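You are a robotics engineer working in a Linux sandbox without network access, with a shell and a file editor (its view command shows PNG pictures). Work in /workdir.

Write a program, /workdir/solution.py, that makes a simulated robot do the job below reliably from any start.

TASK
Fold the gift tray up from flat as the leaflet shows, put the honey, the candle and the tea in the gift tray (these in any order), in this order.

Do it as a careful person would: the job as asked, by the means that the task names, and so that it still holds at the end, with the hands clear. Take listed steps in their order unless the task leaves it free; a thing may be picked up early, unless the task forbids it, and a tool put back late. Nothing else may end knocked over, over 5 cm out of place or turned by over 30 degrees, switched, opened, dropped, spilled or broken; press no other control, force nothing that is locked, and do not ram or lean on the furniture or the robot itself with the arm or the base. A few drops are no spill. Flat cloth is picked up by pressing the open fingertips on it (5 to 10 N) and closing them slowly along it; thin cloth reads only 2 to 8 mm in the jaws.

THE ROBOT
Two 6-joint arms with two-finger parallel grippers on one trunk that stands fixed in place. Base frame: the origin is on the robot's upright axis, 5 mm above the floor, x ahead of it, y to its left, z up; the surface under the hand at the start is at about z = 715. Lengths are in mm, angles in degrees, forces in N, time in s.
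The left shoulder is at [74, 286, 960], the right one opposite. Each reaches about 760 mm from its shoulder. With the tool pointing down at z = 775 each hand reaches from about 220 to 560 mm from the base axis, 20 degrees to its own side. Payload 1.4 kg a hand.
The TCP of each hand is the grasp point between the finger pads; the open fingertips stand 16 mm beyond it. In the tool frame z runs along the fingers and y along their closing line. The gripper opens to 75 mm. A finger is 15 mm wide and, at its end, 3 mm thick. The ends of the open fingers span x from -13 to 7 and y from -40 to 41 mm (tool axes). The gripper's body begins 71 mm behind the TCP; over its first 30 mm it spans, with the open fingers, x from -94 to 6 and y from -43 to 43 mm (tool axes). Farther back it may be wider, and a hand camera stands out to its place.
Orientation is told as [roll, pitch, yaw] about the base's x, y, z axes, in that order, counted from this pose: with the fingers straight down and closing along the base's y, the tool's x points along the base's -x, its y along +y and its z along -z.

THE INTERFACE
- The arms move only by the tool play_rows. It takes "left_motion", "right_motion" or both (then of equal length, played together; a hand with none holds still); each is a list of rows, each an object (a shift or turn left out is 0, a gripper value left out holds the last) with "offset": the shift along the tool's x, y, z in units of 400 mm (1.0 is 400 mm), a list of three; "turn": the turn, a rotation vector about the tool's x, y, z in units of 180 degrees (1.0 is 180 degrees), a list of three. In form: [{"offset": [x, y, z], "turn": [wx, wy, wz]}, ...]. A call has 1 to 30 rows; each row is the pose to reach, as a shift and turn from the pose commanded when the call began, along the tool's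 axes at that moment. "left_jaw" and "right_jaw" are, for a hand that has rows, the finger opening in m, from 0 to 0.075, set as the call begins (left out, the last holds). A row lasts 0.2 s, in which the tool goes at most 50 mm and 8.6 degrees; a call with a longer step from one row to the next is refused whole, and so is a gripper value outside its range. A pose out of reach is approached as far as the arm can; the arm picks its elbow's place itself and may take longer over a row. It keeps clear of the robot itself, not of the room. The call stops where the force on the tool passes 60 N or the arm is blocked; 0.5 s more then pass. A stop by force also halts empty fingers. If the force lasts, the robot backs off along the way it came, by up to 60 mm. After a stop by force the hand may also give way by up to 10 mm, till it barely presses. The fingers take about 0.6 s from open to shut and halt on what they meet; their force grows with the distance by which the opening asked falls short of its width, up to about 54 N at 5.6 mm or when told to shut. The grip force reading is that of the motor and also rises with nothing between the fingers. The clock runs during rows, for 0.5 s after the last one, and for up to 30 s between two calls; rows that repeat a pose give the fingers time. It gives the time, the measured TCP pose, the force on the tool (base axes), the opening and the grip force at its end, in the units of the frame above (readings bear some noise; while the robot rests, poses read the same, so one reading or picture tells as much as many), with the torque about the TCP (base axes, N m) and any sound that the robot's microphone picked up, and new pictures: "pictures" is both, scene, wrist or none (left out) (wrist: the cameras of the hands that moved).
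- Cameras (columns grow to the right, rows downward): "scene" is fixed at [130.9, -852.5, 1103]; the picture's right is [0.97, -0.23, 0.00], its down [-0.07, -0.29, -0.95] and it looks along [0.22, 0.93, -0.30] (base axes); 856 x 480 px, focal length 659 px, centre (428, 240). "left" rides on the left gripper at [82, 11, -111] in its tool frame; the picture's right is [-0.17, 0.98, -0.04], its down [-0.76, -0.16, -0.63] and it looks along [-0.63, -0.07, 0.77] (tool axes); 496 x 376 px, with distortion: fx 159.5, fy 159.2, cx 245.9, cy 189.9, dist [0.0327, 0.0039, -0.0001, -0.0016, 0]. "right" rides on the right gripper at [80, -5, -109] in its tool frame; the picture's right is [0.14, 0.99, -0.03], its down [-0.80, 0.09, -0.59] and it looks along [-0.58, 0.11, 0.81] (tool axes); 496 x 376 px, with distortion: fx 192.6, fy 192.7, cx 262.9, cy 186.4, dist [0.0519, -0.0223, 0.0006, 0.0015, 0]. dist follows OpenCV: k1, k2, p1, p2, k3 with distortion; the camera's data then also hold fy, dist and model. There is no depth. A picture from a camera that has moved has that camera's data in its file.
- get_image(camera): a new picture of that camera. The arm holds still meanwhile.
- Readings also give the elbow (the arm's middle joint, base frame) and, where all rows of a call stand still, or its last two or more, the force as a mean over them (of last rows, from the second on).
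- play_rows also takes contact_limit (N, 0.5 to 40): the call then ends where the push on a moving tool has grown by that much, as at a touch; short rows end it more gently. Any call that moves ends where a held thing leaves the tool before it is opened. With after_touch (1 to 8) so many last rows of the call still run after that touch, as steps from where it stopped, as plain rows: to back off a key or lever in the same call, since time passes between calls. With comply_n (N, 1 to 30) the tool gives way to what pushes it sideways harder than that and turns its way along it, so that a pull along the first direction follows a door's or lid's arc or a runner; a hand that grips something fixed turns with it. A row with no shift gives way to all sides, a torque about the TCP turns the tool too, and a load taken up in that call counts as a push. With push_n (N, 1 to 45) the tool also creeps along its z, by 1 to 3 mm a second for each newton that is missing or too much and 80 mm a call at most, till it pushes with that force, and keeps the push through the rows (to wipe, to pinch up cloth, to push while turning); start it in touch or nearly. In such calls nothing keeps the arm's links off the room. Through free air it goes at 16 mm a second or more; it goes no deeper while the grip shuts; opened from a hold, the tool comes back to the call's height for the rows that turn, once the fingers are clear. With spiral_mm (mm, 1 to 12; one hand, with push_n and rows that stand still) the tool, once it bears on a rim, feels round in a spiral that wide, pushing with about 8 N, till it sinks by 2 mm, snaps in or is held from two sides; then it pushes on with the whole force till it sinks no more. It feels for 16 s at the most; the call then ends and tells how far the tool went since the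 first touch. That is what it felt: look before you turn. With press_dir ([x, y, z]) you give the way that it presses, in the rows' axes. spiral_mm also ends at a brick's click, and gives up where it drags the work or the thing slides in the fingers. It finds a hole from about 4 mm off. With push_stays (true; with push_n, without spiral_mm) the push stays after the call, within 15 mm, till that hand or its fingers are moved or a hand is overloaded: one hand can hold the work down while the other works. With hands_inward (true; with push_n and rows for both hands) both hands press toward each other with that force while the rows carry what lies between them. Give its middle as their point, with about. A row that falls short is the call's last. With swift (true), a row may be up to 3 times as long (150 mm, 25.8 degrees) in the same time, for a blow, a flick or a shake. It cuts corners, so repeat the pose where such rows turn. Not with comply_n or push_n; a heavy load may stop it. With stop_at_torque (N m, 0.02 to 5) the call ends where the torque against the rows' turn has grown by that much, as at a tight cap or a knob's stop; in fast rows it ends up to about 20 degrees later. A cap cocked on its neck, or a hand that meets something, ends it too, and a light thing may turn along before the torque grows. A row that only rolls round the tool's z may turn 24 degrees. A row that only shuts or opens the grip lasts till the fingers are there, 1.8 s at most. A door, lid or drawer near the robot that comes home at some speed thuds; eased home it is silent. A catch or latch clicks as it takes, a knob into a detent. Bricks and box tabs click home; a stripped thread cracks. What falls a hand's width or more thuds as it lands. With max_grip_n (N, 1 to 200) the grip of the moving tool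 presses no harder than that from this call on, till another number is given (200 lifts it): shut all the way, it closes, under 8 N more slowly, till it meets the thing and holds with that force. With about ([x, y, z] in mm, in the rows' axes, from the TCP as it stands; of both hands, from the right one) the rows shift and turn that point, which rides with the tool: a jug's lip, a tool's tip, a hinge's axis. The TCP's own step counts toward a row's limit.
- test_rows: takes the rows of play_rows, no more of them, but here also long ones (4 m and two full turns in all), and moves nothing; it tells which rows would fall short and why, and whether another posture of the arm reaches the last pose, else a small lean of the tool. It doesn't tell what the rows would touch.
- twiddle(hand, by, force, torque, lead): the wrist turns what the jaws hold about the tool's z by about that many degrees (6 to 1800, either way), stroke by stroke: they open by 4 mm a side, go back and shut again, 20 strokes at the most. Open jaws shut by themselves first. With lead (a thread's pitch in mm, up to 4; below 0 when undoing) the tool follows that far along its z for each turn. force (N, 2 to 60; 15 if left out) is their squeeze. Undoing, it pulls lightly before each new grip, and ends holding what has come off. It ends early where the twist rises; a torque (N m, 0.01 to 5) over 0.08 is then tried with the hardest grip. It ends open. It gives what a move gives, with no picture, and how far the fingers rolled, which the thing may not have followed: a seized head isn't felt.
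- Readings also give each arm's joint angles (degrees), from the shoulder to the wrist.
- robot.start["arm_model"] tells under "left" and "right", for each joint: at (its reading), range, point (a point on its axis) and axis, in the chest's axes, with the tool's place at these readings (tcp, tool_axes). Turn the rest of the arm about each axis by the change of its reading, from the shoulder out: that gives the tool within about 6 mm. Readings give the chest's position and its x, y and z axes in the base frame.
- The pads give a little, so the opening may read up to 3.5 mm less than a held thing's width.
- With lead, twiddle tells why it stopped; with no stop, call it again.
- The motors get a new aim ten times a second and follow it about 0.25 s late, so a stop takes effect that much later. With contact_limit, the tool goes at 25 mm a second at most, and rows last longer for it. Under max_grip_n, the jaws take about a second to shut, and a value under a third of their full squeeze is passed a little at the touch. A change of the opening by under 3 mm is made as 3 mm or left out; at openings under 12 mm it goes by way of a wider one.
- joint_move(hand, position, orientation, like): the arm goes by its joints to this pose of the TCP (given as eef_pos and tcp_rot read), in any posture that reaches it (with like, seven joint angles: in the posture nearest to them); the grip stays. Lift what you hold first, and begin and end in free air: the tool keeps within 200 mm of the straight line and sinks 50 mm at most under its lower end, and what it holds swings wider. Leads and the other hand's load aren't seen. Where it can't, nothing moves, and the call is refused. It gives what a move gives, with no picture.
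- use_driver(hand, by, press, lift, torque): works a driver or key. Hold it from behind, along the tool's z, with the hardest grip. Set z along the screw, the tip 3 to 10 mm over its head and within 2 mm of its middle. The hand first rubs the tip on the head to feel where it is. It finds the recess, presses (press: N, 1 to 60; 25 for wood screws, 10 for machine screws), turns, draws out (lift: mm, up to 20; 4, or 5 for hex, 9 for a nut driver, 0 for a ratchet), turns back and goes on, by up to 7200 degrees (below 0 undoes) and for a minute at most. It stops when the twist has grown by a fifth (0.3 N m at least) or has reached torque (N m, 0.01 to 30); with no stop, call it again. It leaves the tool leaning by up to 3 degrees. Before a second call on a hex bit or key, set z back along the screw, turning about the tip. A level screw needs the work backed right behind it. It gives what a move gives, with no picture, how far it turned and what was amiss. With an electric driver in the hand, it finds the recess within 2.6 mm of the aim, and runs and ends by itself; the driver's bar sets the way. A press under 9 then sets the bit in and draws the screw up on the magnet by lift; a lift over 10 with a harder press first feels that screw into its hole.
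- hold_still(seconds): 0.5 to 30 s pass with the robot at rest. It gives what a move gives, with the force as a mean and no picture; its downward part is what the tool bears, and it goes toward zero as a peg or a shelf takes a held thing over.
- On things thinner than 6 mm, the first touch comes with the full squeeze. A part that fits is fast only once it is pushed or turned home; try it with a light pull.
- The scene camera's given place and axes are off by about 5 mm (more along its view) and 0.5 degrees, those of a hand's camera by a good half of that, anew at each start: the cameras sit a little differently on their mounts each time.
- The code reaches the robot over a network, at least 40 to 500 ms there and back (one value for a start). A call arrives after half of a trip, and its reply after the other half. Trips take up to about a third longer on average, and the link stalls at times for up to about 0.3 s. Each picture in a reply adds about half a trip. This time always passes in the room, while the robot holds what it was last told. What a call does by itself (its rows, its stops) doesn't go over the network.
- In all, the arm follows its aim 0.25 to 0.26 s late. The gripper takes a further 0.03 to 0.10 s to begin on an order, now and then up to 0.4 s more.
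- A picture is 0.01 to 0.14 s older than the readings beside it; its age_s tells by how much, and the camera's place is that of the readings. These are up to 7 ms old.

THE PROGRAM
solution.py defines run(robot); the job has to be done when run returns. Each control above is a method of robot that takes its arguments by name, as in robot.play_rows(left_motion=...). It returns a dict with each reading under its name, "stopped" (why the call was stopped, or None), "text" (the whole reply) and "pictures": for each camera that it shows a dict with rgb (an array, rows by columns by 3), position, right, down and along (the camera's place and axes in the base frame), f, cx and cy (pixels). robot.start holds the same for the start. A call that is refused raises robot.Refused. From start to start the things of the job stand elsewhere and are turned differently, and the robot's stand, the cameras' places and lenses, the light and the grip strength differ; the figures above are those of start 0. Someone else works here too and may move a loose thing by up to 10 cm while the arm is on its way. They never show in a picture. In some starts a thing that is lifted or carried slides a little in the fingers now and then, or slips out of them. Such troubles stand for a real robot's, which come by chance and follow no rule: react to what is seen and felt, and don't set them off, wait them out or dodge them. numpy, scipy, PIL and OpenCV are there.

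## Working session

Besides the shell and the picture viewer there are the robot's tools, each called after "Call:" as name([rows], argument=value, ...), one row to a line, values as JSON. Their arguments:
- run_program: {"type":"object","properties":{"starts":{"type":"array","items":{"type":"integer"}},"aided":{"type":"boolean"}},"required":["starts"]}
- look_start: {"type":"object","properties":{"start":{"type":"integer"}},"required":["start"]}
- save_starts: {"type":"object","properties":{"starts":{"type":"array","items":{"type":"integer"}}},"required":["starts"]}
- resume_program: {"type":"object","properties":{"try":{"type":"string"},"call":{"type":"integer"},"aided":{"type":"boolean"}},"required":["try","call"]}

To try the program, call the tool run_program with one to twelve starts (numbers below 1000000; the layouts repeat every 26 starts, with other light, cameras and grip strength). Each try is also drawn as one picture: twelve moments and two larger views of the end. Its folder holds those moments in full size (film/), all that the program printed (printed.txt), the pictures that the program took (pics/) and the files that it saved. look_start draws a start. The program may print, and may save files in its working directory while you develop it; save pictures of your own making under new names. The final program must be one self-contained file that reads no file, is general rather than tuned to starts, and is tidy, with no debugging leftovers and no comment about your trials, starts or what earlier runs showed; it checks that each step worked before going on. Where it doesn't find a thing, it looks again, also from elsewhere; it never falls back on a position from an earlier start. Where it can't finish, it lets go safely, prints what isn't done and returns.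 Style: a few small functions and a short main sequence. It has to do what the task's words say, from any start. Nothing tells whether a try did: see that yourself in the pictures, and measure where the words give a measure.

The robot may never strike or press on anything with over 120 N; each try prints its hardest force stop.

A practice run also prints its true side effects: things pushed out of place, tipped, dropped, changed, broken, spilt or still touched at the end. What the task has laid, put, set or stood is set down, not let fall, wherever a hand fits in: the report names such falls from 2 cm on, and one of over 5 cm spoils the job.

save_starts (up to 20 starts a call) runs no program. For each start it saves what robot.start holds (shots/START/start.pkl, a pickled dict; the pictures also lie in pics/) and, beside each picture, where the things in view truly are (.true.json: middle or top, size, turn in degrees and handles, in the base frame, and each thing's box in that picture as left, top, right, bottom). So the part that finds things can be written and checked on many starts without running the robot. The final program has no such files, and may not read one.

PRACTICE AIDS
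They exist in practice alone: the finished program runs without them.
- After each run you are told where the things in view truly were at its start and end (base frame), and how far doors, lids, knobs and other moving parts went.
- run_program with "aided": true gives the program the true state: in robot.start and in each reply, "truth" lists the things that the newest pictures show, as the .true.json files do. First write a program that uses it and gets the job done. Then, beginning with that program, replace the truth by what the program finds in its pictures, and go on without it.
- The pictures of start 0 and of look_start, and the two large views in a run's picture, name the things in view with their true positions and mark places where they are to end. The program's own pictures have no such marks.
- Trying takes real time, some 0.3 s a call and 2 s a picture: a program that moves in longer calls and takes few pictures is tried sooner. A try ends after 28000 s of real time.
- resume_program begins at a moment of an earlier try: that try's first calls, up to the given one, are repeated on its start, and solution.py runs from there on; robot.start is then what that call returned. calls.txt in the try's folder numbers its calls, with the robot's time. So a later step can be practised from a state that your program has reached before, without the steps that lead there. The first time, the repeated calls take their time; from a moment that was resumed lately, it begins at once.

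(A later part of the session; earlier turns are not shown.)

Call:
run_program(starts=[81,82,83,84,85,86,87,88,89,90])

```text
start 81: the program ran to its end; ended at 1528 s after 743 calls; force stops 0; side effects: gift tea broken; picture: runs/140_start81/film.png
truly, at the start (base frame, mm): gift tray middle [402.0, 82.0, 723.0], turned -91.0 degrees; honey middle [306.0, 379.0, 752.0], turned 153.0 degrees; gift tray inside top [406.0, 81.0, 724.0], turned -91.0 degrees; candle middle [257.0, -237.0, 755.0], turned 4.0 degrees; tea middle [458.0, -184.0, 761.0], turned -30.0 degrees; gift tray right front ear middle [309.0, -47.0, 723.0], turned to 0.0 degrees (shut 90.0, open 0.0); gift tray left front ear middle [312.0, 212.0, 723.0], turned to 0.0 degrees (shut 90.0, open 0.0); gift tray front wall middle [309.0, 83.0, 723.0], turned to 0.0 degrees (shut 90.0, open 0.0); gift tray left outer wall middle [404.0, 212.0, 723.0], turned to 0.0 degrees (shut 90.0, open 0.0); gift tray right outer wall middle [401.0, -48.0, 723.0], turned to 0.0 degrees (shut 90.0, open 0.0); gift tray right wall top middle [400.0, -78.0, 723.0], turned to 0.0 degrees (shut 90.0, open 0.0); gift tray left wall top middle [405.0, 241.0, 723.0], turned to 0.0 degrees (shut 90.0, open 0.0); gift tray right inner wall middle [400.0, -108.0, 723.0], turned to 0.0 degrees (shut 90.0, open 0.0); gift tray left inner wall middle [405.0, 271.0, 723.0], turned to 0.0 degrees (shut 90.0, open 0.0); gift tray left back ear middle [496.0, 210.0, 723.0], turned to 0.0 degrees (shut 90.0, open 0.0); gift tray back wall middle [495.0, 80.0, 723.0], turned to 0.0 degrees (shut 90.0, open 0.0)
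truly, at the end (base frame, mm): gift tray middle [383.0, 32.0, 723.0], turned -91.0 degrees; honey middle [359.0, 84.0, 755.0], turned -8.0 degrees; gift tray inside top [387.0, 31.0, 724.0], turned -91.0 degrees; candle middle [357.0, -22.0, 758.0], turned 123.0 degrees; tea middle [403.0, 22.0, 764.0], turned 105.0 degrees; gift tray left wall top middle [385.0, 132.0, 776.0], turned to 93.7 degrees (shut 90.0, open 0.0); gift tray left outer wall middle [385.0, 135.0, 749.0], turned to 89.5 degrees (shut 90.0, open 0.0); gift tray left inner wall middle [385.0, 128.0, 749.0], turned to 85.5 degrees (shut 90.0, open 0.0); gift tray right wall top middle [382.0, -69.0, 776.0], turned to 93.7 degrees (shut 90.0, open 0.0); gift tray right front ear middle [345.0, -68.0, 748.0], turned to 89.6 degrees (shut 90.0, open 0.0); gift tray right outer wall middle [381.0, -72.0, 749.0], turned to 89.5 degrees (shut 90.0, open 0.0); gift tray right inner wall middle [382.0, -65.0, 749.0], turned to 85.6 degrees (shut 90.0, open 0.0); gift tray front wall middle [317.0, 33.0, 749.0], turned to 90.2 degrees (shut 90.0, open 0.0); gift tray back wall middle [450.0, 30.0, 749.0], turned to 89.4 degrees (shut 90.0, open 0.0)
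truly, parts that move: gift tray right front ear turns from 90 (shut) to 0 (open) degrees: 0 at the start, -41.5 to 155 on the way, 89.6 at the end; gift tray left front ear turns from 90 (shut) to 0 (open) degrees: 0 at the start, -41.5 to 152.9 on the way, 89.6 at the end; gift tray front wall turns from 90 (shut) to 0 (open) degrees: 0 at the start, 0 to 150 on the way, 90.2 at the end; gift tray left outer wall turns from 90 (shut) to 0 (open) degrees: 0 at the start, 0 to 90.5 on the way, 89.5 at the end; gift tray right outer wall turns from 90 (shut) to 0 (open) degrees: 0 at the start, 0 to 90.5 on the way, 89.5 at the end; gift tray right wall top turns from 90 (shut) to 0 (open) degrees: 0 at the start, -0.6 to 99.9 on the way, 93.7 at the end; gift tray left wall top turns from 90 (shut) to 0 (open) degrees: 0 at the start, 0 to 99.5 on the way, 93.7 at the end; gift tray right inner wall turns from 90 (shut) to 0 (open) degrees: 0 at the start, -0.7 to 111.3 on the way, 85.6 at the end
Trying again to put all three items in the tray: the tea is not in the jaws
Done: the tray is folded and the honey, the candle and the tea are in it.

start 82: the program ran to its end; ended at 1326 s after 645 calls; force stops 0; side effects: none; picture: runs/140_start82/film.png
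truly, at the start (base frame, mm): gift tray middle [386.0, 105.0, 720.0], turned -104.0 degrees; honey middle [508.0, 396.0, 747.0], turned -128.0 degrees; gift tray inside top [390.0, 105.0, 721.0], turned -104.0 degrees; candle middle [419.0, -276.0, 755.0], turned 114.0 degrees; tea middle [304.0, -288.0, 757.0], turned -163.0 degrees; gift tray front wall middle [295.0, 127.0, 720.0], turned to 0.0 degrees (shut 90.0, open 0.0); gift tray right front ear middle [266.0, 1.0, 720.0], turned to 0.0 degrees (shut 90.0, open 0.0); gift tray right inner wall middle [342.0, -78.0, 720.0], turned to 0.0 degrees (shut 90.0, open 0.0); gift tray right wall top middle [348.0, -50.0, 720.0], turned to 0.0 degrees (shut 90.0, open 0.0); gift tray right outer wall middle [355.0, -21.0, 720.0], turned to 0.0 degrees (shut 90.0, open 0.0); gift tray left front ear middle [327.0, 253.0, 720.0], turned to 0.0 degrees (shut 90.0, open 0.0); gift tray left outer wall middle [416.0, 232.0, 720.0], turned to 0.0 degrees (shut 90.0, open 0.0); gift tray left wall top middle [423.0, 261.0, 720.0], turned to 0.0 degrees (shut 90.0, open 0.0); gift tray right back ear middle [445.0, -42.0, 720.0], turned to 0.0 degrees (shut 90.0, open 0.0); gift tray back wall middle [476.0, 84.0, 720.0], turned to 0.0 degrees (shut 90.0, open 0.0); gift tray left inner wall middle [430.0, 289.0, 720.0], turned to 0.0 degrees (shut 90.0, open 0.0)
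truly, at the end (base frame, mm): gift tray middle [363.0, 63.0, 720.0], turned -92.0 degrees; honey middle [341.0, 117.0, 750.0], turned -111.0 degrees; gift tray inside top [367.0, 63.0, 721.0], turned -92.0 degrees; candle middle [334.0, 6.0, 758.0], turned -164.0 degrees; tea middle [384.0, 48.0, 760.0], turned -77.0 degrees; gift tray left wall top middle [367.0, 163.0, 773.0], turned to 89.9 degrees (shut 90.0, open 0.0); gift tray left outer wall middle [367.0, 167.0, 747.0], turned to 89.5 degrees (shut 90.0, open 0.0); gift tray left inner wall middle [367.0, 160.0, 747.0], turned to 89.3 degrees (shut 90.0, open 0.0); gift tray front wall middle [296.0, 66.0, 747.0], turned to 89.4 degrees (shut 90.0, open 0.0); gift tray right wall top middle [359.0, -37.0, 773.0], turned to 91.1 degrees (shut 90.0, open 0.0); gift tray right outer wall middle [359.0, -40.0, 747.0], turned to 89.5 degrees (shut 90.0, open 0.0); gift tray right inner wall middle [359.0, -33.0, 747.0], turned to 88.1 degrees (shut 90.0, open 0.0); gift tray back wall middle [430.0, 61.0, 747.0], turned to 89.4 degrees (shut 90.0, open 0.0)
truly, parts that move: gift tray front wall turns from 90 (shut) to 0 (open) degrees: 0 at the start, 0 to 153.2 on the way, 89.4 at the end; gift tray right front ear turns from 90 (shut) to 0 (open) degrees: 0 at the start, -53.3 to 152.2 on the way, 89.6 at the end; gift tray right inner wall turns from 90 (shut) to 0 (open) degrees: 0 at the start, 0 to 111.8 on the way, 88.1 at the end; gift tray right wall top turns from 90 (shut) to 0 (open) degrees: 0 at the start, 0 to 99.9 on the way, 91.1 at the end; gift tray right outer wall turns from 90 (shut) to 0 (open) degrees: 0 at the start, 0 to 90.5 on the way, 89.5 at the end; gift tray left front ear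 turns from 90 (shut) to 0 (open) degrees: 0 at the start, -53.3 to 153.9 on the way, 89.6 at the end; gift tray left outer wall turns from 90 (shut) to 0 (open) degrees: 0 at the start, 0 to 90.6 on the way, 89.5 at the end; gift tray left wall top turns from 90 (shut) to 0 (open) degrees: 0 at the start, 0 to 99.7 on the way, 89.9 at the end
Done: the tray is folded and the honey, the candle and the tea are in it.

start 83: the program ran to its end; ended at 1251 s after 695 calls; force stops 0; side effects: none; picture: runs/140_start83/film.png
truly, at the start (base frame, mm): gift tray middle [425.0, 81.0, 730.0], turned -99.0 degrees; honey middle [263.0, 358.0, 758.0], turned -105.0 degrees; gift tray inside top [428.0, 81.0, 732.0], turned -99.0 degrees; candle middle [543.0, -199.0, 765.0], turned 66.0 degrees; tea middle [596.0, -87.0, 766.0], turned -72.0 degrees; gift tray front wall middle [332.0, 95.0, 730.0], turned to 0.0 degrees (shut 90.0, open 0.0); gift tray left front ear middle [353.0, 223.0, 730.0], turned to 0.0 degrees (shut 90.0, open 0.0); gift tray left outer wall middle [444.0, 210.0, 730.0], turned to 0.0 degrees (shut 90.0, open 0.0); gift tray left wall top middle [449.0, 239.0, 730.0], turned to 0.0 degrees (shut 90.0, open 0.0); gift tray right front ear middle [314.0, -33.0, 730.0], turned to 0.0 degrees (shut 90.0, open 0.0); gift tray left inner wall middle [453.0, 268.0, 730.0], turned to 0.0 degrees (shut 90.0, open 0.0); gift tray right outer wall middle [405.0, -47.0, 730.0], turned to 0.0 degrees (shut 90.0, open 0.0); gift tray back wall middle [517.0, 67.0, 730.0], turned to 0.0 degrees (shut 90.0, open 0.0); gift tray left back ear middle [535.0, 195.0, 730.0], turned to 0.0 degrees (shut 90.0, open 0.0); gift tray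 right wall top middle [400.0, -77.0, 730.0], turned to 0.0 degrees (shut 90.0, open 0.0); gift tray right inner wall middle [396.0, -106.0, 730.0], turned to 0.0 degrees (shut 90.0, open 0.0)
truly, at the end (base frame, mm): gift tray middle [367.0, 33.0, 730.0], turned -89.0 degrees; honey middle [343.0, -23.0, 761.0], turned -104.0 degrees; gift tray inside top [371.0, 33.0, 732.0], turned -89.0 degrees; candle middle [345.0, 85.0, 768.0], turned 23.0 degrees; tea middle [396.0, 30.0, 769.0], turned -103.0 degrees; gift tray left wall top middle [365.0, 134.0, 783.0], turned to 90.5 degrees (shut 90.0, open 0.0); gift tray left front ear middle [328.0, 133.0, 756.0], turned to 89.6 degrees (shut 90.0, open 0.0); gift tray left outer wall middle [365.0, 137.0, 757.0], turned to 89.5 degrees (shut 90.0, open 0.0); gift tray left inner wall middle [365.0, 130.0, 757.0], turned to 88.7 degrees (shut 90.0, open 0.0); gift tray right wall top middle [369.0, -67.0, 783.0], turned to 93.6 degrees (shut 90.0, open 0.0); gift tray right front ear middle [332.0, -67.0, 756.0], turned to 89.6 degrees (shut 90.0, open 0.0); gift tray right outer wall middle [369.0, -70.0, 757.0], turned to 89.5 degrees (shut 90.0, open 0.0); gift tray right inner wall middle [369.0, -63.0, 757.0], turned to 85.6 degrees (shut 90.0, open 0.0); gift tray front wall middle [301.0, 32.0, 757.0], turned to 89.7 degrees (shut 90.0, open 0.0); gift tray back wall middle [434.0, 35.0, 757.0], turned to 89.4 degrees (shut 90.0, open 0.0); leaflet middle [670.0, 218.0, 848.0], turned -84.0 degrees
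truly, parts that move: gift tray front wall turns from 90 (shut) to 0 (open) degrees: 0 at the start, 0 to 156.9 on the way, 89.7 at the end; gift tray left front ear turns from 90 (shut) to 0 (open) degrees: 0 at the start, -65.8 to 154.5 on the way, 89.6 at the end; gift tray left outer wall turns from 90 (shut) to 0 (open) degrees: 0 at the start, 0 to 90.5 on the way, 89.5 at the end; gift tray left wall top turns from 90 (shut) to 0 (open) degrees: 0 at the start, 0 to 99.7 on the way, 90.5 at the end; gift tray right front ear turns from 90 (shut) to 0 (open) degrees: 0 at the start, -65.8 to 151.5 on the way, 89.6 at the end; gift tray left inner wall turns from 90 (shut) to 0 (open) degrees: 0 at the start, -0.2 to 119.1 on the way, 88.7 at the end; gift tray right outer wall turns from 90 (shut) to 0 (open) degrees: 0 at the start, 0 to 90.5 on the way, 89.5 at the end; gift tray back wall turns from 90 (shut) to 0 (open) degrees: 0 at the start, 0 to 146.9 on the way, 89.4 at the end
Done: the tray is folded and the honey, the candle and the tea are in it.

start 84: the program ran to its end; ended at 1682 s after 814 calls; force stops 0; side effects: none; picture: runs/140_start84/film.png
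truly, at the start (base frame, mm): gift tray middle [446.0, 70.0, 720.0], turned -91.0 degrees; honey middle [424.0, 406.0, 748.0], turned -130.0 degrees; gift tray inside top [450.0, 70.0, 722.0], turned -91.0 degrees; candle middle [554.0, -163.0, 751.0], turned 62.0 degrees; tea middle [404.0, -247.0, 758.0], turned -100.0 degrees; gift tray left front ear middle [356.0, 200.0, 720.0], turned to 0.0 degrees (shut 90.0, open 0.0); gift tray left outer wall middle [448.0, 200.0, 720.0], turned to 0.0 degrees (shut 90.0, open 0.0); gift tray left wall top middle [448.0, 230.0, 720.0], turned to 0.0 degrees (shut 90.0, open 0.0); gift tray left inner wall middle [448.0, 259.0, 720.0], turned to 0.0 degrees (shut 90.0, open 0.0); gift tray front wall middle [353.0, 71.0, 720.0], turned to 0.0 degrees (shut 90.0, open 0.0); gift tray right front ear middle [352.0, -58.0, 720.0], turned to 0.0 degrees (shut 90.0, open 0.0); gift tray left back ear middle [539.0, 198.0, 720.0], turned to 0.0 degrees (shut 90.0, open 0.0); gift tray right wall top middle [444.0, -90.0, 720.0], turned to 0.0 degrees (shut 90.0, open 0.0); gift tray right outer wall middle [444.0, -60.0, 720.0], turned to 0.0 degrees (shut 90.0, open 0.0); gift tray right inner wall middle [443.0, -119.0, 720.0], turned to 0.0 degrees (shut 90.0, open 0.0); gift tray back wall middle [539.0, 69.0, 720.0], turned to 0.0 degrees (shut 90.0, open 0.0)
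truly, at the end (base frame, mm): gift tray middle [399.0, 93.0, 720.0], turned -91.0 degrees; honey middle [376.0, 145.0, 751.0], turned 114.0 degrees; gift tray inside top [403.0, 93.0, 722.0], turned -91.0 degrees; candle middle [373.0, 36.0, 754.0], turned -15.0 degrees; tea middle [420.0, 82.0, 761.0], turned 120.0 degrees; gift tray left wall top middle [400.0, 193.0, 773.0], turned to 93.6 degrees (shut 90.0, open 0.0); gift tray left front ear middle [363.0, 193.0, 746.0], turned to 89.6 degrees (shut 90.0, open 0.0); gift tray left outer wall middle [400.0, 196.0, 747.0], turned to 89.5 degrees (shut 90.0, open 0.0); gift tray left inner wall middle [400.0, 189.0, 747.0], turned to 85.6 degrees (shut 90.0, open 0.0); gift tray front wall middle [332.0, 94.0, 747.0], turned to 89.4 degrees (shut 90.0, open 0.0); gift tray back wall middle [466.0, 92.0, 747.0], turned to 89.4 degrees (shut 90.0, open 0.0); gift tray right wall top middle [397.0, -7.0, 773.0], turned to 89.3 degrees (shut 90.0, open 0.0); gift tray right front ear middle [360.0, -7.0, 746.0], turned to 89.6 degrees (shut 90.0, open 0.0); gift tray right outer wall middle [397.0, -11.0, 747.0], turned to 89.5 degrees (shut 90.0, open 0.0); gift tray right inner wall middle [397.0, -4.0, 747.0], turned to 89.9 degrees (shut 90.0, open 0.0)
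truly, parts that move: gift tray left front ear turns from 90 (shut) to 0 (open) degrees: 0 at the start, -5.1 to 155 on the way, 89.6 at the end; gift tray left outer wall turns from 90 (shut) to 0 (open) degrees: 0 at the start, 0 to 90.5 on the way, 89.5 at the end; gift tray left wall top turns from 90 (shut) to 0 (open) degrees: 0 at the start, -0.3 to 99.8 on the way, 93.6 at the end; gift tray left inner wall turns from 90 (shut) to 0 (open) degrees: 0 at the start, -0.2 to 111.2 on the way, 85.6 at the end; gift tray front wall turns from 90 (shut) to 0 (open) degrees: 0 at the start, 0 to 137 on the way, 89.4 at the end; gift tray right front ear turns from 90 (shut) to 0 (open) degrees: 0 at the start, -5.1 to 151.5 on the way, 89.6 at the end; gift tray left back ear turns from 90 (shut) to 0 (open) degrees: 0 at the start, -41.7 to 150.8 on the way, 89.6 at the end; gift tray right wall top turns from 90 (shut) to 0 (open) degrees: 0 at the start, 0 to 99.2 on the way, 89.3 at the end
Done: the tray is folded and the honey, the candle and the tea are in it.

start 85: the program ran to its end; ended at 1405 s after 705 calls; force stops 0; side effects: gift tea broken; picture: runs/140_start85/film.png
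truly, at the start (base frame, mm): gift tray middle [457.0, 69.0, 728.0], turned -84.0 degrees; honey middle [421.0, 461.0, 755.0], turned -155.0 degrees; gift tray inside top [461.0, 70.0, 729.0], turned -84.0 degrees; candle middle [599.0, -89.0, 759.0], turned -139.0 degrees; tea middle [526.0, -249.0, 763.0], turned 121.0 degrees; gift tray right front ear middle [379.0, -69.0, 728.0], turned to 0.0 degrees (shut 90.0, open 0.0); gift tray front wall middle [365.0, 60.0, 728.0], turned to 0.0 degrees (shut 90.0, open 0.0); gift tray right outer wall middle [470.0, -60.0, 728.0], turned to 0.0 degrees (shut 90.0, open 0.0); gift tray right wall top middle [473.0, -90.0, 728.0], turned to 0.0 degrees (shut 90.0, open 0.0); gift tray right inner wall middle [476.0, -119.0, 728.0], turned to 0.0 degrees (shut 90.0, open 0.0); gift tray left front ear middle [353.0, 189.0, 728.0], turned to 0.0 degrees (shut 90.0, open 0.0); gift tray left outer wall middle [445.0, 199.0, 728.0], turned to 0.0 degrees (shut 90.0, open 0.0); gift tray left wall top middle [442.0, 228.0, 728.0], turned to 0.0 degrees (shut 90.0, open 0.0); gift tray left inner wall middle [439.0, 258.0, 728.0], turned to 0.0 degrees (shut 90.0, open 0.0); gift tray right back ear middle [561.0, -51.0, 728.0], turned to 0.0 degrees (shut 90.0, open 0.0); gift tray back wall middle [550.0, 78.0, 728.0], turned to 0.0 degrees (shut 90.0, open 0.0)
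truly, at the end (base frame, mm): gift tray middle [408.0, 102.0, 728.0], turned -88.0 degrees; honey middle [381.0, 164.0, 758.0], turned -82.0 degrees; gift tray inside top [412.0, 103.0, 729.0], turned -88.0 degrees; candle middle [426.0, 104.0, 762.0], turned -170.0 degrees; tea middle [382.0, 42.0, 765.0], turned -178.0 degrees; gift tray left wall top middle [405.0, 203.0, 781.0], turned to 90.4 degrees (shut 90.0, open 0.0); gift tray left outer wall middle [405.0, 206.0, 754.0], turned to 89.5 degrees (shut 90.0, open 0.0); gift tray left inner wall middle [405.0, 199.0, 754.0], turned to 88.8 degrees (shut 90.0, open 0.0); gift tray front wall middle [341.0, 101.0, 754.0], turned to 89.4 degrees (shut 90.0, open 0.0); gift tray back wall middle [475.0, 104.0, 754.0], turned to 89.4 degrees (shut 90.0, open 0.0); gift tray right wall top middle [411.0, 2.0, 781.0], turned to 89.4 degrees (shut 90.0, open 0.0); gift tray right front ear middle [374.0, 1.0, 753.0], turned to 89.6 degrees (shut 90.0, open 0.0); gift tray right inner wall middle [411.0, 6.0, 755.0], turned to 89.8 degrees (shut 90.0, open 0.0); gift tray right outer wall middle [411.0, -1.0, 754.0], turned to 89.5 degrees (shut 90.0, open 0.0)
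truly, parts that move: gift tray right front ear turns from 90 (shut) to 0 (open) degrees: 0 at the start, -39.5 to 154.9 on the way, 89.6 at the end; gift tray front wall turns from 90 (shut) to 0 (open) degrees: 0 at the start, 0 to 149.5 on the way, 89.4 at the end; gift tray right outer wall turns from 90 (shut) to 0 (open) degrees: 0 at the start, 0 to 90.5 on the way, 89.5 at the end; gift tray right wall top turns from 90 (shut) to 0 (open) degrees: 0 at the start, 0 to 99.8 on the way, 89.4 at the end; gift tray right inner wall turns from 90 (shut) to 0 (open) degrees: 0 at the start, 0 to 119.4 on the way, 89.8 at the end; gift tray left front ear turns from 90 (shut) to 0 (open) degrees: 0 at the start, -39.5 to 150.9 on the way, 89.6 at the end; gift tray left outer wall turns from 90 (shut) to 0 (open) degrees: 0 at the start, 0 to 90.5 on the way, 89.5 at the end; gift tray left wall top turns from 90 (shut) to 0 (open) degrees: 0 at the start, 0 to 99.5 on the way, 90.4 at the end
Trying again to put all three items in the tray: stopped in row 6 (left hand): the held thing left the tool; the commanded pose is now the measured one
Done: the tray is folded and the honey, the candle and the tea are in it.

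start 86: the program ran to its end; ended at 1388 s after 773 calls; force stops 0; side effects: none; picture: runs/140_start86/film.png
truly, at the start (base frame, mm): gift tray middle [349.0, 48.0, 730.0], turned -75.0 degrees; honey middle [212.0, 399.0, 757.0], turned 148.0 degrees; gift tray inside top [353.0, 49.0, 732.0], turned -75.0 degrees; candle middle [439.0, -204.0, 765.0], turned 155.0 degrees; tea middle [292.0, -273.0, 767.0], turned -142.0 degrees; gift tray left outer wall middle [315.0, 174.0, 730.0], turned to 0.0 degrees (shut 90.0, open 0.0); gift tray right inner wall middle [398.0, -134.0, 730.0], turned to 0.0 degrees (shut 90.0, open 0.0); gift tray left wall top middle [307.0, 203.0, 730.0], turned to 0.0 degrees (shut 90.0, open 0.0); gift tray right wall top middle [390.0, -106.0, 730.0], turned to 0.0 degrees (shut 90.0, open 0.0); gift tray left inner wall middle [300.0, 231.0, 730.0], turned to 0.0 degrees (shut 90.0, open 0.0); gift tray left back ear middle [404.0, 197.0, 730.0], turned to 0.0 degrees (shut 90.0, open 0.0); gift tray right outer wall middle [382.0, -77.0, 730.0], turned to 0.0 degrees (shut 90.0, open 0.0); gift tray right front ear middle [294.0, -100.0, 730.0], turned to 0.0 degrees (shut 90.0, open 0.0); gift tray left front ear middle [226.0, 150.0, 730.0], turned to 0.0 degrees (shut 90.0, open 0.0); leaflet middle [545.0, 268.0, 849.0], turned -63.0 degrees; gift tray right back ear middle [471.0, -53.0, 730.0], turned to 0.0 degrees (shut 90.0, open 0.0)
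truly, at the end (base frame, mm): gift tray middle [349.0, 56.0, 730.0], turned -86.0 degrees; honey middle [325.0, 104.0, 760.0], turned 69.0 degrees; gift tray inside top [353.0, 56.0, 732.0], turned -86.0 degrees; candle middle [323.0, -5.0, 768.0], turned -139.0 degrees; tea middle [373.0, 46.0, 770.0], turned -176.0 degrees; gift tray left wall top middle [342.0, 156.0, 783.0], turned to 89.5 degrees (shut 90.0, open 0.0); gift tray left front ear middle [305.0, 153.0, 756.0], turned to 89.6 degrees (shut 90.0, open 0.0); gift tray left outer wall middle [342.0, 159.0, 757.0], turned to 89.5 degrees (shut 90.0, open 0.0); gift tray left inner wall middle [342.0, 152.0, 757.0], turned to 89.8 degrees (shut 90.0, open 0.0); gift tray left back ear middle [379.0, 158.0, 756.0], turned to 89.6 degrees (shut 90.0, open 0.0); leaflet middle [547.0, 269.0, 849.0], turned -64.0 degrees; gift tray right wall top middle [356.0, -44.0, 783.0], turned to 92.7 degrees (shut 90.0, open 0.0); gift tray right outer wall middle [356.0, -48.0, 757.0], turned to 89.5 degrees (shut 90.0, open 0.0); gift tray right inner wall middle [356.0, -40.0, 757.0], turned to 86.5 degrees (shut 90.0, open 0.0); gift tray front wall middle [283.0, 51.0, 757.0], turned to 89.4 degrees (shut 90.0, open 0.0); gift tray back wall middle [416.0, 60.0, 757.0], turned to 89.4 degrees (shut 90.0, open 0.0)
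truly, parts that move: gift tray left outer wall turns from 90 (shut) to 0 (open) degrees: 0 at the start, 0 to 90.5 on the way, 89.5 at the end; gift tray right inner wall turns from 90 (shut) to 0 (open) degrees: 0 at the start, 0 to 119.4 on the way, 86.5 at the end; gift tray left wall top turns from 90 (shut) to 0 (open) degrees: 0 at the start, 0 to 99.4 on the way, 89.5 at the end; gift tray right wall top turns from 90 (shut) to 0 (open) degrees: 0 at the start, 0 to 99.9 on the way, 92.7 at the end; gift tray left inner wall turns from 90 (shut) to 0 (open) degrees: 0 at the start, -0.2 to 119.7 on the way, 89.8 at the end; gift tray left back ear turns from 90 (shut) to 0 (open) degrees: 0 at the start, -41.6 to 147.6 on the way, 89.6 at the end; gift tray right outer wall turns from 90 (shut) to 0 (open) degrees: 0 at the start, 0 to 90.5 on the way, 89.5 at the end; gift tray right front ear turns from 90 (shut) to 0 (open) degrees: 0 at the start, -36.8 to 154 on the way, 89.6 at the end
Trying again to put all three items in the tray: stopped in row 22 (right hand): the held thing left the tool; the commanded pose is now the measured one
Done: the tray is folded and the honey, the candle and the tea are in it.

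start 87: the program ran to its end; ended at 1346 s after 701 calls; force stops 0; side effects: none; picture: runs/140_start87/film.png
truly, at the start (base frame, mm): gift tray middle [353.0, 17.0, 718.0], turned -99.0 degrees; honey middle [322.0, 348.0, 748.0], turned -45.0 degrees; gift tray inside top [357.0, 16.0, 719.0], turned -99.0 degrees; candle middle [386.0, -283.0, 753.0], turned -118.0 degrees; tea middle [491.0, -239.0, 755.0], turned 45.0 degrees; gift tray left front ear middle [283.0, 159.0, 718.0], turned to 0.0 degrees (shut 90.0, open 0.0); gift tray right wall top middle [328.0, -141.0, 718.0], turned to 0.0 degrees (shut 90.0, open 0.0); gift tray right outer wall middle [333.0, -112.0, 718.0], turned to 0.0 degrees (shut 90.0, open 0.0); gift tray left outer wall middle [373.0, 145.0, 718.0], turned to 0.0 degrees (shut 90.0, open 0.0); gift tray right inner wall middle [324.0, -170.0, 718.0], turned to 0.0 degrees (shut 90.0, open 0.0); gift tray left wall top middle [378.0, 175.0, 718.0], turned to 0.0 degrees (shut 90.0, open 0.0); gift tray right front ear middle [242.0, -97.0, 718.0], turned to 0.0 degrees (shut 90.0, open 0.0); gift tray front wall middle [261.0, 31.0, 718.0], turned to 0.0 degrees (shut 90.0, open 0.0); gift tray left inner wall middle [383.0, 204.0, 718.0], turned to 0.0 degrees (shut 90.0, open 0.0); gift tray right back ear middle [424.0, -125.0, 718.0], turned to 0.0 degrees (shut 90.0, open 0.0); gift tray left back ear middle [464.0, 131.0, 718.0], turned to 0.0 degrees (shut 90.0, open 0.0)
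truly, at the end (base frame, mm): gift tray middle [384.0, 37.0, 718.0], turned -89.0 degrees; honey middle [356.0, 91.0, 751.0], turned 135.0 degrees; gift tray inside top [388.0, 37.0, 719.0], turned -89.0 degrees; candle middle [355.0, -23.0, 756.0], turned 37.0 degrees; tea middle [402.0, 35.0, 758.0], turned 2.0 degrees; gift tray left wall top middle [382.0, 137.0, 771.0], turned to 94.2 degrees (shut 90.0, open 0.0); gift tray left outer wall middle [382.0, 140.0, 745.0], turned to 89.5 degrees (shut 90.0, open 0.0); gift tray left inner wall middle [382.0, 133.0, 744.0], turned to 85.0 degrees (shut 90.0, open 0.0); gift tray right wall top middle [386.0, -63.0, 771.0], turned to 91.6 degrees (shut 90.0, open 0.0); gift tray right outer wall middle [386.0, -67.0, 745.0], turned to 89.5 degrees (shut 90.0, open 0.0); gift tray right inner wall middle [386.0, -59.0, 745.0], turned to 87.6 degrees (shut 90.0, open 0.0); gift tray front wall middle [318.0, 36.0, 745.0], turned to 89.7 degrees (shut 90.0, open 0.0); gift tray back wall middle [451.0, 38.0, 745.0], turned to 89.4 degrees (shut 90.0, open 0.0)
truly, parts that move: gift tray left front ear turns from 90 (shut) to 0 (open) degrees: 0 at the start, -55.3 to 152.4 on the way, 89.6 at the end; gift tray right wall top turns from 90 (shut) to 0 (open) degrees: 0 at the start, 0 to 99.9 on the way, 91.6 at the end; gift tray right outer wall turns from 90 (shut) to 0 (open) degrees: 0 at the start, 0 to 90.5 on the way, 89.5 at the end; gift tray left outer wall turns from 90 (shut) to 0 (open) degrees: 0 at the start, 0 to 90.6 on the way, 89.5 at the end; gift tray right inner wall turns from 90 (shut) to 0 (open) degrees: 0 at the start, -1.5 to 112.7 on the way, 87.6 at the end; gift tray left wall top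 turns from 90 (shut) to 0 (open) degrees: 0 at the start, 0 to 99.7 on the way, 94.2 at the end; gift tray right front ear turns from 90 (shut) to 0 (open) degrees: 0 at the start, -55.3 to 155.5 on the way, 89.6 at the end; gift tray front wall turns from 90 (shut) to 0 (open) degrees: 0 at the start, 0 to 153.8 on the way, 89.7 at the end
Done: the tray is folded and the honey, the candle and the tea are in it.

start 88: the program ran to its end; ended at 1329 s after 711 calls; force stops 0; side effects: none; picture: runs/140_start88/film.png
truly, at the start (base frame, mm): gift tray middle [332.0, 169.0, 719.0], turned 119.0 degrees; honey middle [367.0, 403.0, 749.0], turned -28.0 degrees; gift tray inside top [328.0, 167.0, 721.0], turned 119.0 degrees; candle middle [495.0, -35.0, 755.0], turned -43.0 degrees; tea middle [479.0, -173.0, 756.0], turned -7.0 degrees; gift tray right front ear middle [350.0, 326.0, 719.0], turned to 0.0 degrees (shut 90.0, open 0.0); gift tray right outer wall middle [269.0, 283.0, 719.0], turned to 0.0 degrees (shut 90.0, open 0.0); gift tray right wall top middle [255.0, 309.0, 719.0], turned to 0.0 degrees (shut 90.0, open 0.0); gift tray right inner wall middle [241.0, 335.0, 719.0], turned to 0.0 degrees (shut 90.0, open 0.0); gift tray front wall middle [413.0, 214.0, 719.0], turned to 0.0 degrees (shut 90.0, open 0.0); leaflet middle [604.0, 269.0, 837.0], turned -75.0 degrees; gift tray right back ear middle [189.0, 238.0, 719.0], turned to 0.0 degrees (shut 90.0, open 0.0); gift tray back wall middle [250.0, 124.0, 719.0], turned to 0.0 degrees (shut 90.0, open 0.0); gift tray left front ear middle [475.0, 100.0, 719.0], turned to 0.0 degrees (shut 90.0, open 0.0); gift tray left outer wall middle [395.0, 55.0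, 719.0], turned to 0.0 degrees (shut 90.0, open 0.0); gift tray left wall top middle [409.0, 29.0, 719.0], turned to 0.0 degrees (shut 90.0, open 0.0)
truly, at the end (base frame, mm): gift tray middle [373.0, 51.0, 719.0], turned 91.0 degrees; honey middle [344.0, 106.0, 752.0], turned -98.0 degrees; gift tray inside top [369.0, 51.0, 721.0], turned 91.0 degrees; candle middle [339.0, -13.0, 758.0], turned -24.0 degrees; tea middle [389.0, 48.0, 759.0], turned 77.0 degrees; gift tray right wall top middle [371.0, 151.0, 772.0], turned to 92.5 degrees (shut 90.0, open 0.0); gift tray right back ear middle [334.0, 150.0, 745.0], turned to 89.6 degrees (shut 90.0, open 0.0); gift tray right outer wall middle [371.0, 154.0, 746.0], turned to 89.5 degrees (shut 90.0, open 0.0); gift tray right inner wall middle [371.0, 147.0, 746.0], turned to 86.7 degrees (shut 90.0, open 0.0); leaflet middle [604.0, 269.0, 837.0], turned -75.0 degrees; gift tray back wall middle [306.0, 49.0, 746.0], turned to 89.4 degrees (shut 90.0, open 0.0); gift tray left wall top middle [375.0, -50.0, 772.0], turned to 92.6 degrees (shut 90.0, open 0.0); gift tray left back ear middle [338.0, -50.0, 745.0], turned to 89.6 degrees (shut 90.0, open 0.0); gift tray left outer wall middle [375.0, -53.0, 746.0], turned to 89.5 degrees (shut 90.0, open 0.0); gift tray left inner wall middle [375.0, -46.0, 746.0], turned to 86.6 degrees (shut 90.0, open 0.0); gift tray front wall middle [440.0, 52.0, 746.0], turned to 89.4 degrees (shut 90.0, open 0.0)
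truly, parts that move: gift tray right front ear turns from 90 (shut) to 0 (open) degrees: 0 at the start, -53.5 to 150.5 on the way, 89.6 at the end; gift tray right outer wall turns from 90 (shut) to 0 (open) degrees: 0 at the start, 0 to 90.5 on the way, 89.5 at the end; gift tray right wall top turns from 90 (shut) to 0 (open) degrees: 0 at the start, 0 to 99.8 on the way, 92.5 at the end; gift tray right inner wall turns from 90 (shut) to 0 (open) degrees: 0 at the start, 0 to 119.1 on the way, 86.7 at the end; gift tray front wall turns from 90 (shut) to 0 (open) degrees: 0 at the start, 0 to 153.2 on the way, 89.4 at the end; gift tray right back ear turns from 90 (shut) to 0 (open) degrees: 0 at the start, -55.6 to 150.5 on the way, 89.6 at the end; gift tray back wall turns from 90 (shut) to 0 (open) degrees: 0 at the start, 0 to 155.9 on the way, 89.4 at the end; gift tray left front ear turns from 90 (shut) to 0 (open) degrees: 0 at the start, -53.5 to 149.5 on the way, 89.6 at the end
Done: the tray is folded and the honey, the candle and the tea are in it.

start 89: the program ran to its end; ended at 2400 s after 1158 calls; force stops 0; side effects: none; picture: runs/140_start89/film.png
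truly, at the start (base frame, mm): gift tray middle [396.0, -99.0, 726.0], turned 83.0 degrees; honey middle [519.0, 111.0, 752.0], turned -177.0 degrees; gift tray inside top [392.0, -99.0, 727.0], turned 83.0 degrees; candle middle [243.0, -296.0, 762.0], turned -177.0 degrees; tea middle [332.0, -399.0, 760.0], turned 147.0 degrees; gift tray left back ear middle [289.0, -217.0, 726.0], turned to 0.0 degrees (shut 90.0, open 0.0); gift tray right back ear middle [320.0, 40.0, 726.0], turned to 0.0 degrees (shut 90.0, open 0.0); gift tray left wall top middle [377.0, -258.0, 726.0], turned to 0.0 degrees (shut 90.0, open 0.0); gift tray left outer wall middle [380.0, -228.0, 726.0], turned to 0.0 degrees (shut 90.0, open 0.0); gift tray left inner wall middle [373.0, -287.0, 726.0], turned to 0.0 degrees (shut 90.0, open 0.0); gift tray right outer wall middle [411.0, 30.0, 726.0], turned to 0.0 degrees (shut 90.0, open 0.0); gift tray right wall top middle [415.0, 59.0, 726.0], turned to 0.0 degrees (shut 90.0, open 0.0); gift tray back wall middle [303.0, -88.0, 726.0], turned to 0.0 degrees (shut 90.0, open 0.0); gift tray right inner wall middle [418.0, 89.0, 726.0], turned to 0.0 degrees (shut 90.0, open 0.0); gift tray left front ear middle [471.0, -239.0, 726.0], turned to 0.0 degrees (shut 90.0, open 0.0); gift tray front wall middle [488.0, -110.0, 726.0], turned to 0.0 degrees (shut 90.0, open 0.0)
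truly, at the end (base frame, mm): gift tray middle [211.0, 182.0, 81.0], turned 108.0 degrees; honey middle [519.0, 127.0, 752.0], turned 157.0 degrees; candle middle [243.0, -296.0, 762.0], turned -177.0 degrees; tea middle [332.0, -399.0, 760.0], turned 147.0 degrees; leaflet middle [685.0, -176.0, 844.0], turned -99.0 degrees
truly, parts that move: gift tray left back ear turns from 90 (shut) to 0 (open) degrees: 0 at the start, -11 to 154.3 on the way, 85.1 at the end; gift tray right back ear turns from 90 (shut) to 0 (open) degrees: 0 at the start, -11 to 151.1 on the way, 83.4 at the end; gift tray left wall top turns from 90 (shut) to 0 (open) degrees: 0 at the start, -0.2 to 1 on the way, -0.1 at the end; gift tray left outer wall turns from 90 (shut) to 0 (open) degrees: 0 at the start, -0.2 to 0.3 on the way, 0 at the end; gift tray left inner wall turns from 90 (shut) to 0 (open) degrees: 0 at the start, 0 to 1.1 on the way, 0.1 at the end; gift tray right outer wall turns from 90 (shut) to 0 (open) degrees: 0 at the start, 0 to 0.7 on the way, -0 at the end; gift tray right wall top turns from 90 (shut) to 0 (open) degrees: 0 at the start, -0.5 to 1 on the way, 0.7 at the end; gift tray back wall turns from 90 (shut) to 0 (open) degrees: 0 at the start, 0 to 139.9 on the way, 82.7 at the end
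Trying again to close both ends: the tray has moved
Not done: could not close both ends; the steps after it are left undone.

start 90: the program ran to its end; ended at 1539 s after 745 calls; force stops 0; side effects: none; picture: runs/140_start90/film.png
truly, at the start (base frame, mm): gift tray middle [411.0, -2.0, 712.0], turned 113.0 degrees; honey middle [524.0, 418.0, 740.0], turned 80.0 degrees; gift tray inside top [408.0, -3.0, 713.0], turned 113.0 degrees; candle middle [540.0, -333.0, 745.0], turned -15.0 degrees; tea middle [379.0, -217.0, 749.0], turned 135.0 degrees; gift tray right inner wall middle [337.0, 172.0, 712.0], turned to 0.0 degrees (shut 90.0, open 0.0); gift tray right wall top middle [348.0, 145.0, 712.0], turned to 0.0 degrees (shut 90.0, open 0.0); gift tray right outer wall middle [360.0, 118.0, 712.0], turned to 0.0 degrees (shut 90.0, open 0.0); gift tray right back ear middle [276.0, 81.0, 712.0], turned to 0.0 degrees (shut 90.0, open 0.0); gift tray right front ear middle [444.0, 154.0, 712.0], turned to 0.0 degrees (shut 90.0, open 0.0); gift tray left back ear middle [378.0, -157.0, 712.0], turned to 0.0 degrees (shut 90.0, open 0.0); gift tray back wall middle [326.0, -38.0, 712.0], turned to 0.0 degrees (shut 90.0, open 0.0); gift tray left outer wall middle [463.0, -121.0, 712.0], turned to 0.0 degrees (shut 90.0, open 0.0); gift tray front wall middle [497.0, 35.0, 712.0], turned to 0.0 degrees (shut 90.0, open 0.0); gift tray left wall top middle [475.0, -148.0, 712.0], turned to 0.0 degrees (shut 90.0, open 0.0); gift tray left inner wall middle [486.0, -175.0, 712.0], turned to 0.0 degrees (shut 90.0, open 0.0)
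truly, at the end (base frame, mm): gift tray middle [384.0, 26.0, 712.0], turned 89.0 degrees; honey middle [398.0, 19.0, 743.0], turned -56.0 degrees; gift tray inside top [380.0, 26.0, 713.0], turned 89.0 degrees; candle middle [360.0, 80.0, 748.0], turned -124.0 degrees; tea middle [354.0, -32.0, 752.0], turned -90.0 degrees; gift tray right wall top middle [385.0, 127.0, 765.0], turned to 91.2 degrees (shut 90.0, open 0.0); gift tray right back ear middle [348.0, 127.0, 737.0], turned to 89.6 degrees (shut 90.0, open 0.0); gift tray right outer wall middle [385.0, 130.0, 738.0], turned to 89.5 degrees (shut 90.0, open 0.0); gift tray right inner wall middle [385.0, 123.0, 738.0], turned to 88.1 degrees (shut 90.0, open 0.0); gift tray left wall top middle [383.0, -74.0, 764.0], turned to 93.7 degrees (shut 90.0, open 0.0); gift tray left back ear middle [346.0, -73.0, 737.0], turned to 89.6 degrees (shut 90.0, open 0.0); gift tray left outer wall middle [383.0, -77.0, 738.0], turned to 89.5 degrees (shut 90.0, open 0.0); gift tray left inner wall middle [383.0, -70.0, 738.0], turned to 85.5 degrees (shut 90.0, open 0.0); gift tray back wall middle [318.0, 27.0, 738.0], turned to 89.7 degrees (shut 90.0, open 0.0); gift tray front wall middle [451.0, 26.0, 738.0], turned to 89.4 degrees (shut 90.0, open 0.0)
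truly, parts that move: gift tray right inner wall turns from 90 (shut) to 0 (open) degrees: 0 at the start, -0.2 to 119.4 on the way, 88.1 at the end; gift tray right wall top turns from 90 (shut) to 0 (open) degrees: 0 at the start, 0 to 99.7 on the way, 91.2 at the end; gift tray right outer wall turns from 90 (shut) to 0 (open) degrees: 0 at the start, 0 to 90.5 on the way, 89.5 at the end; gift tray right back ear turns from 90 (shut) to 0 (open) degrees: 0 at the start, -55.8 to 156.1 on the way, 89.6 at the end; gift tray right front ear turns from 90 (shut) to 0 (open) degrees: 0 at the start, -46.4 to 150.9 on the way, 89.6 at the end; gift tray left back ear turns from 90 (shut) to 0 (open) degrees: 0 at the start, -57.7 to 152.3 on the way, 89.6 at the end; gift tray back wall turns from 90 (shut) to 0 (open) degrees: 0 at the start, 0 to 154.5 on the way, 89.7 at the end; gift tray left outer wall turns from 90 (shut) to 0 (open) degrees: 0 at the start, 0 to 90.5 on the way, 89.5 at the end
Trying again to put all three items in the tray: stopped in row 7 (left hand): the held thing left the tool; the commanded pose is now the measured one
Trying again to put all three items in the tray: the honey has moved
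Trying again to put all three items in the tray: the honey needs another hold
Done: the tray is folded and the honey, the candle and the tea are in it.
```

```bash
cd /workdir && for s in 81 85; do echo == $s; awk '$1>560' runs/140_start$s/calls.txt | awk '{ if ($4!="play_rows" || NF>4) print; }' | cut -c1-130 | tail -32 | tr '\n' ';'; echo; done; echo == 89;  awk '{ if (NF>4 && $4!="get_image") print; }' runs/140_start89/calls.txt | cut -c1-130 | head; ls runs/140_start89/pics | grep png | tr '\n' ' ' | sed 's/.png//g; s/_left/L/g; s/_right/R/g'
```

```text
== 81
564 1198.5 s get_image;567 1209.6 s get_image;570 1213.4 s get_image;590 1250.2 s get_image;600 1269.2 s get_image;601 1270.0 s get_image;604 1280.6 s get_image;607 1284.4 s get_image;625 1313.8 s get_image;635 1332.3 s get_image;636 1333.1 s get_image;638 1345.8 s get_image;641 1349.7 s get_image;670 1396.1 s get_image;671 1396.9 s get_image;673 1400.6 s get_image;675 1404.5 s get_image;677 1418.2 s get_image;680 1422.1 s get_image;731 1499.9 s get_image;741 1521.9 s get_image;742 1522.8 s get_image;
== 85
569 1174.0 s get_image;570 1174.8 s get_image;572 1190.4 s get_image;575 1194.1 s get_image;642 1292.2 s get_image;652 1310.3 s get_image;653 1311.0 s get_image;654 1312.5 s joint_move;656 1314.8 s joint_move;658 1317.1 s joint_move;659 1318.2 s joint_move;661 1320.5 s joint_move;663 1322.9 s joint_move;666 1334.6 s get_image;669 1338.4 s get_image;685 1367.6 s get_image;688 1374.8 s joint_move;690 1377.1 s joint_move;692 1380.5 s joint_move;693 1381.5 s joint_move;695 1383.8 s joint_move;697 1386.2 s joint_move;699 1391.0 s get_image;700 1391.8 s get_image;702 1396.8 s get_image;704 1400.7 s get_image;
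== 89
000L 000R 000_scene 013L 014_scene 018L 020L 023L 026L 028L 031L 035L 039R 042R 044R 047R 049R 053R 056R 057_scene 060R 082R 085R 1009L 1015L 102R 1032L 1034L 1043R 104R 1052R 1058L 1073L 1076R 1087L 1097L 1103L 1121L 1123L 1134R 1145R 1150L 1166L 1169R 1181L 1190L 1196L 1211L 1213L 1222R 123R 126L 141L 145R 165R 168R 184R 187R 204R 208L 220R 236R 238R 254R 257R 273R 275R 291R 297R 309L 325L 331L 343R 359R 365R 376L 383L 386L 393L 399L 410R 417R 423L 433R 440R 446L 463L 465L 483L 486R 497L 508L 514L 531L 533L 551L 553L 563R 574R 579L 594L 596L 614L 617R 628L 638L 645L 662L 664L 681L 684L 693R 702R 708R 726R 729L 745L 748R 759L 769L 774R 791R 794L 811L 813L 824R 834R 840R 857R 860L 877L 880R 891L 901L 906R 923R 926L 941L 943L 954R 964R 969L 986L 989R 999L 
```

View /workdir/runs/140_start89/film.png

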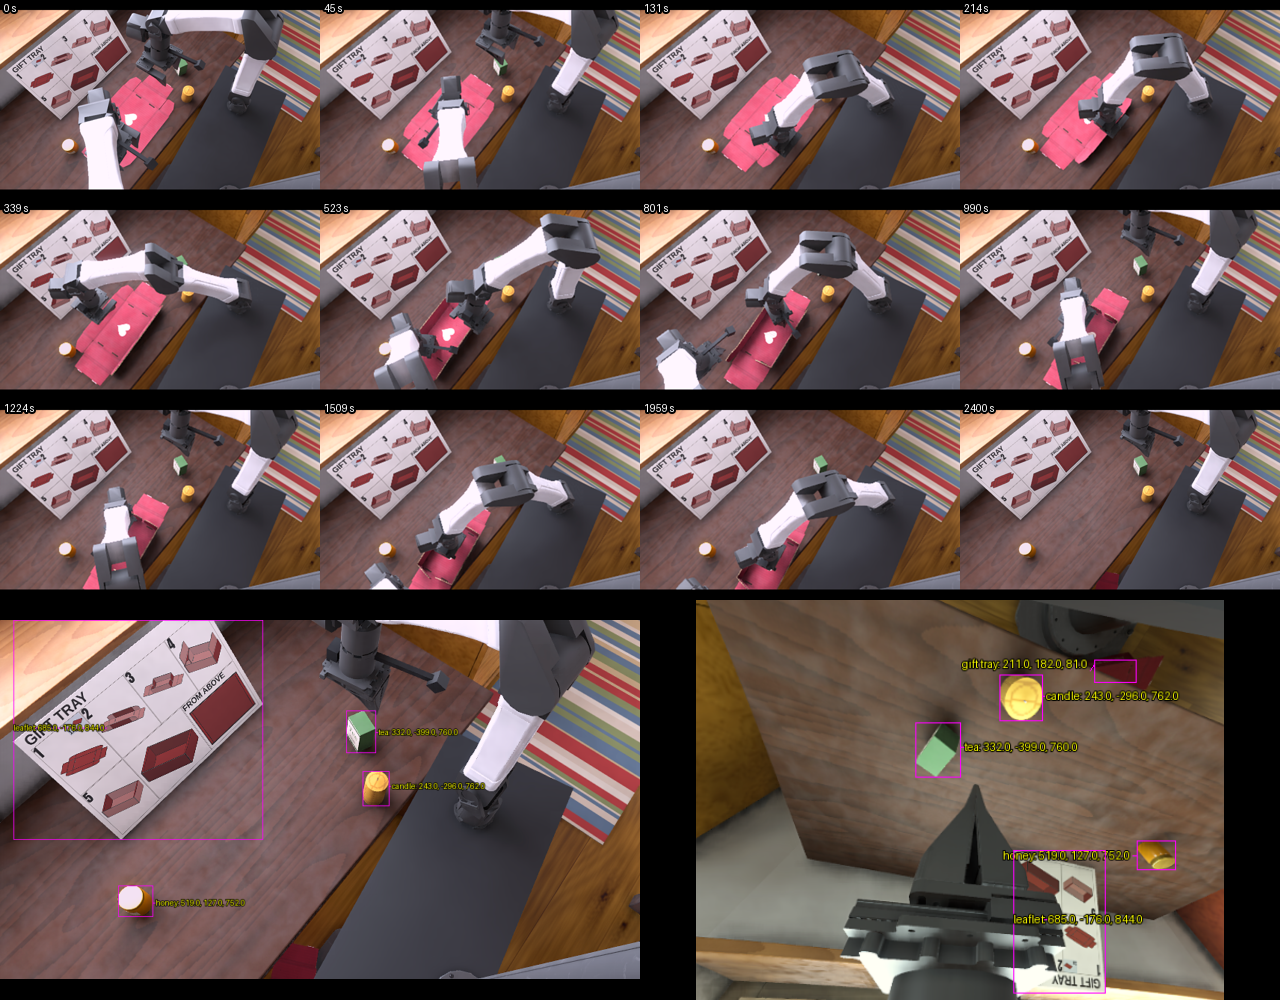

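```bash
cd /workdir && python3 - <<'EOF'
import cv2,numpy as np
ks=['018_left','028_left','049_right','440_right','446_left','463_left','497_left','508_left','514_left','531_left','574_right','579_left','594_left','638_left','645_left','662_left']
im=[cv2.putText(cv2.resize(cv2.imread('runs/140_start89/pics/%s.png'%k),None,fx=0.7,fy=0.7),k,(5,18),0,0.6,(0,255,255),2) for k in ks]
cv2.imwrite('/tmp/m.png',np.vstack([np.hstack(im[i:i+4]) for i in range(0,16,4)]))
EOF
```

```text
(no output)
```

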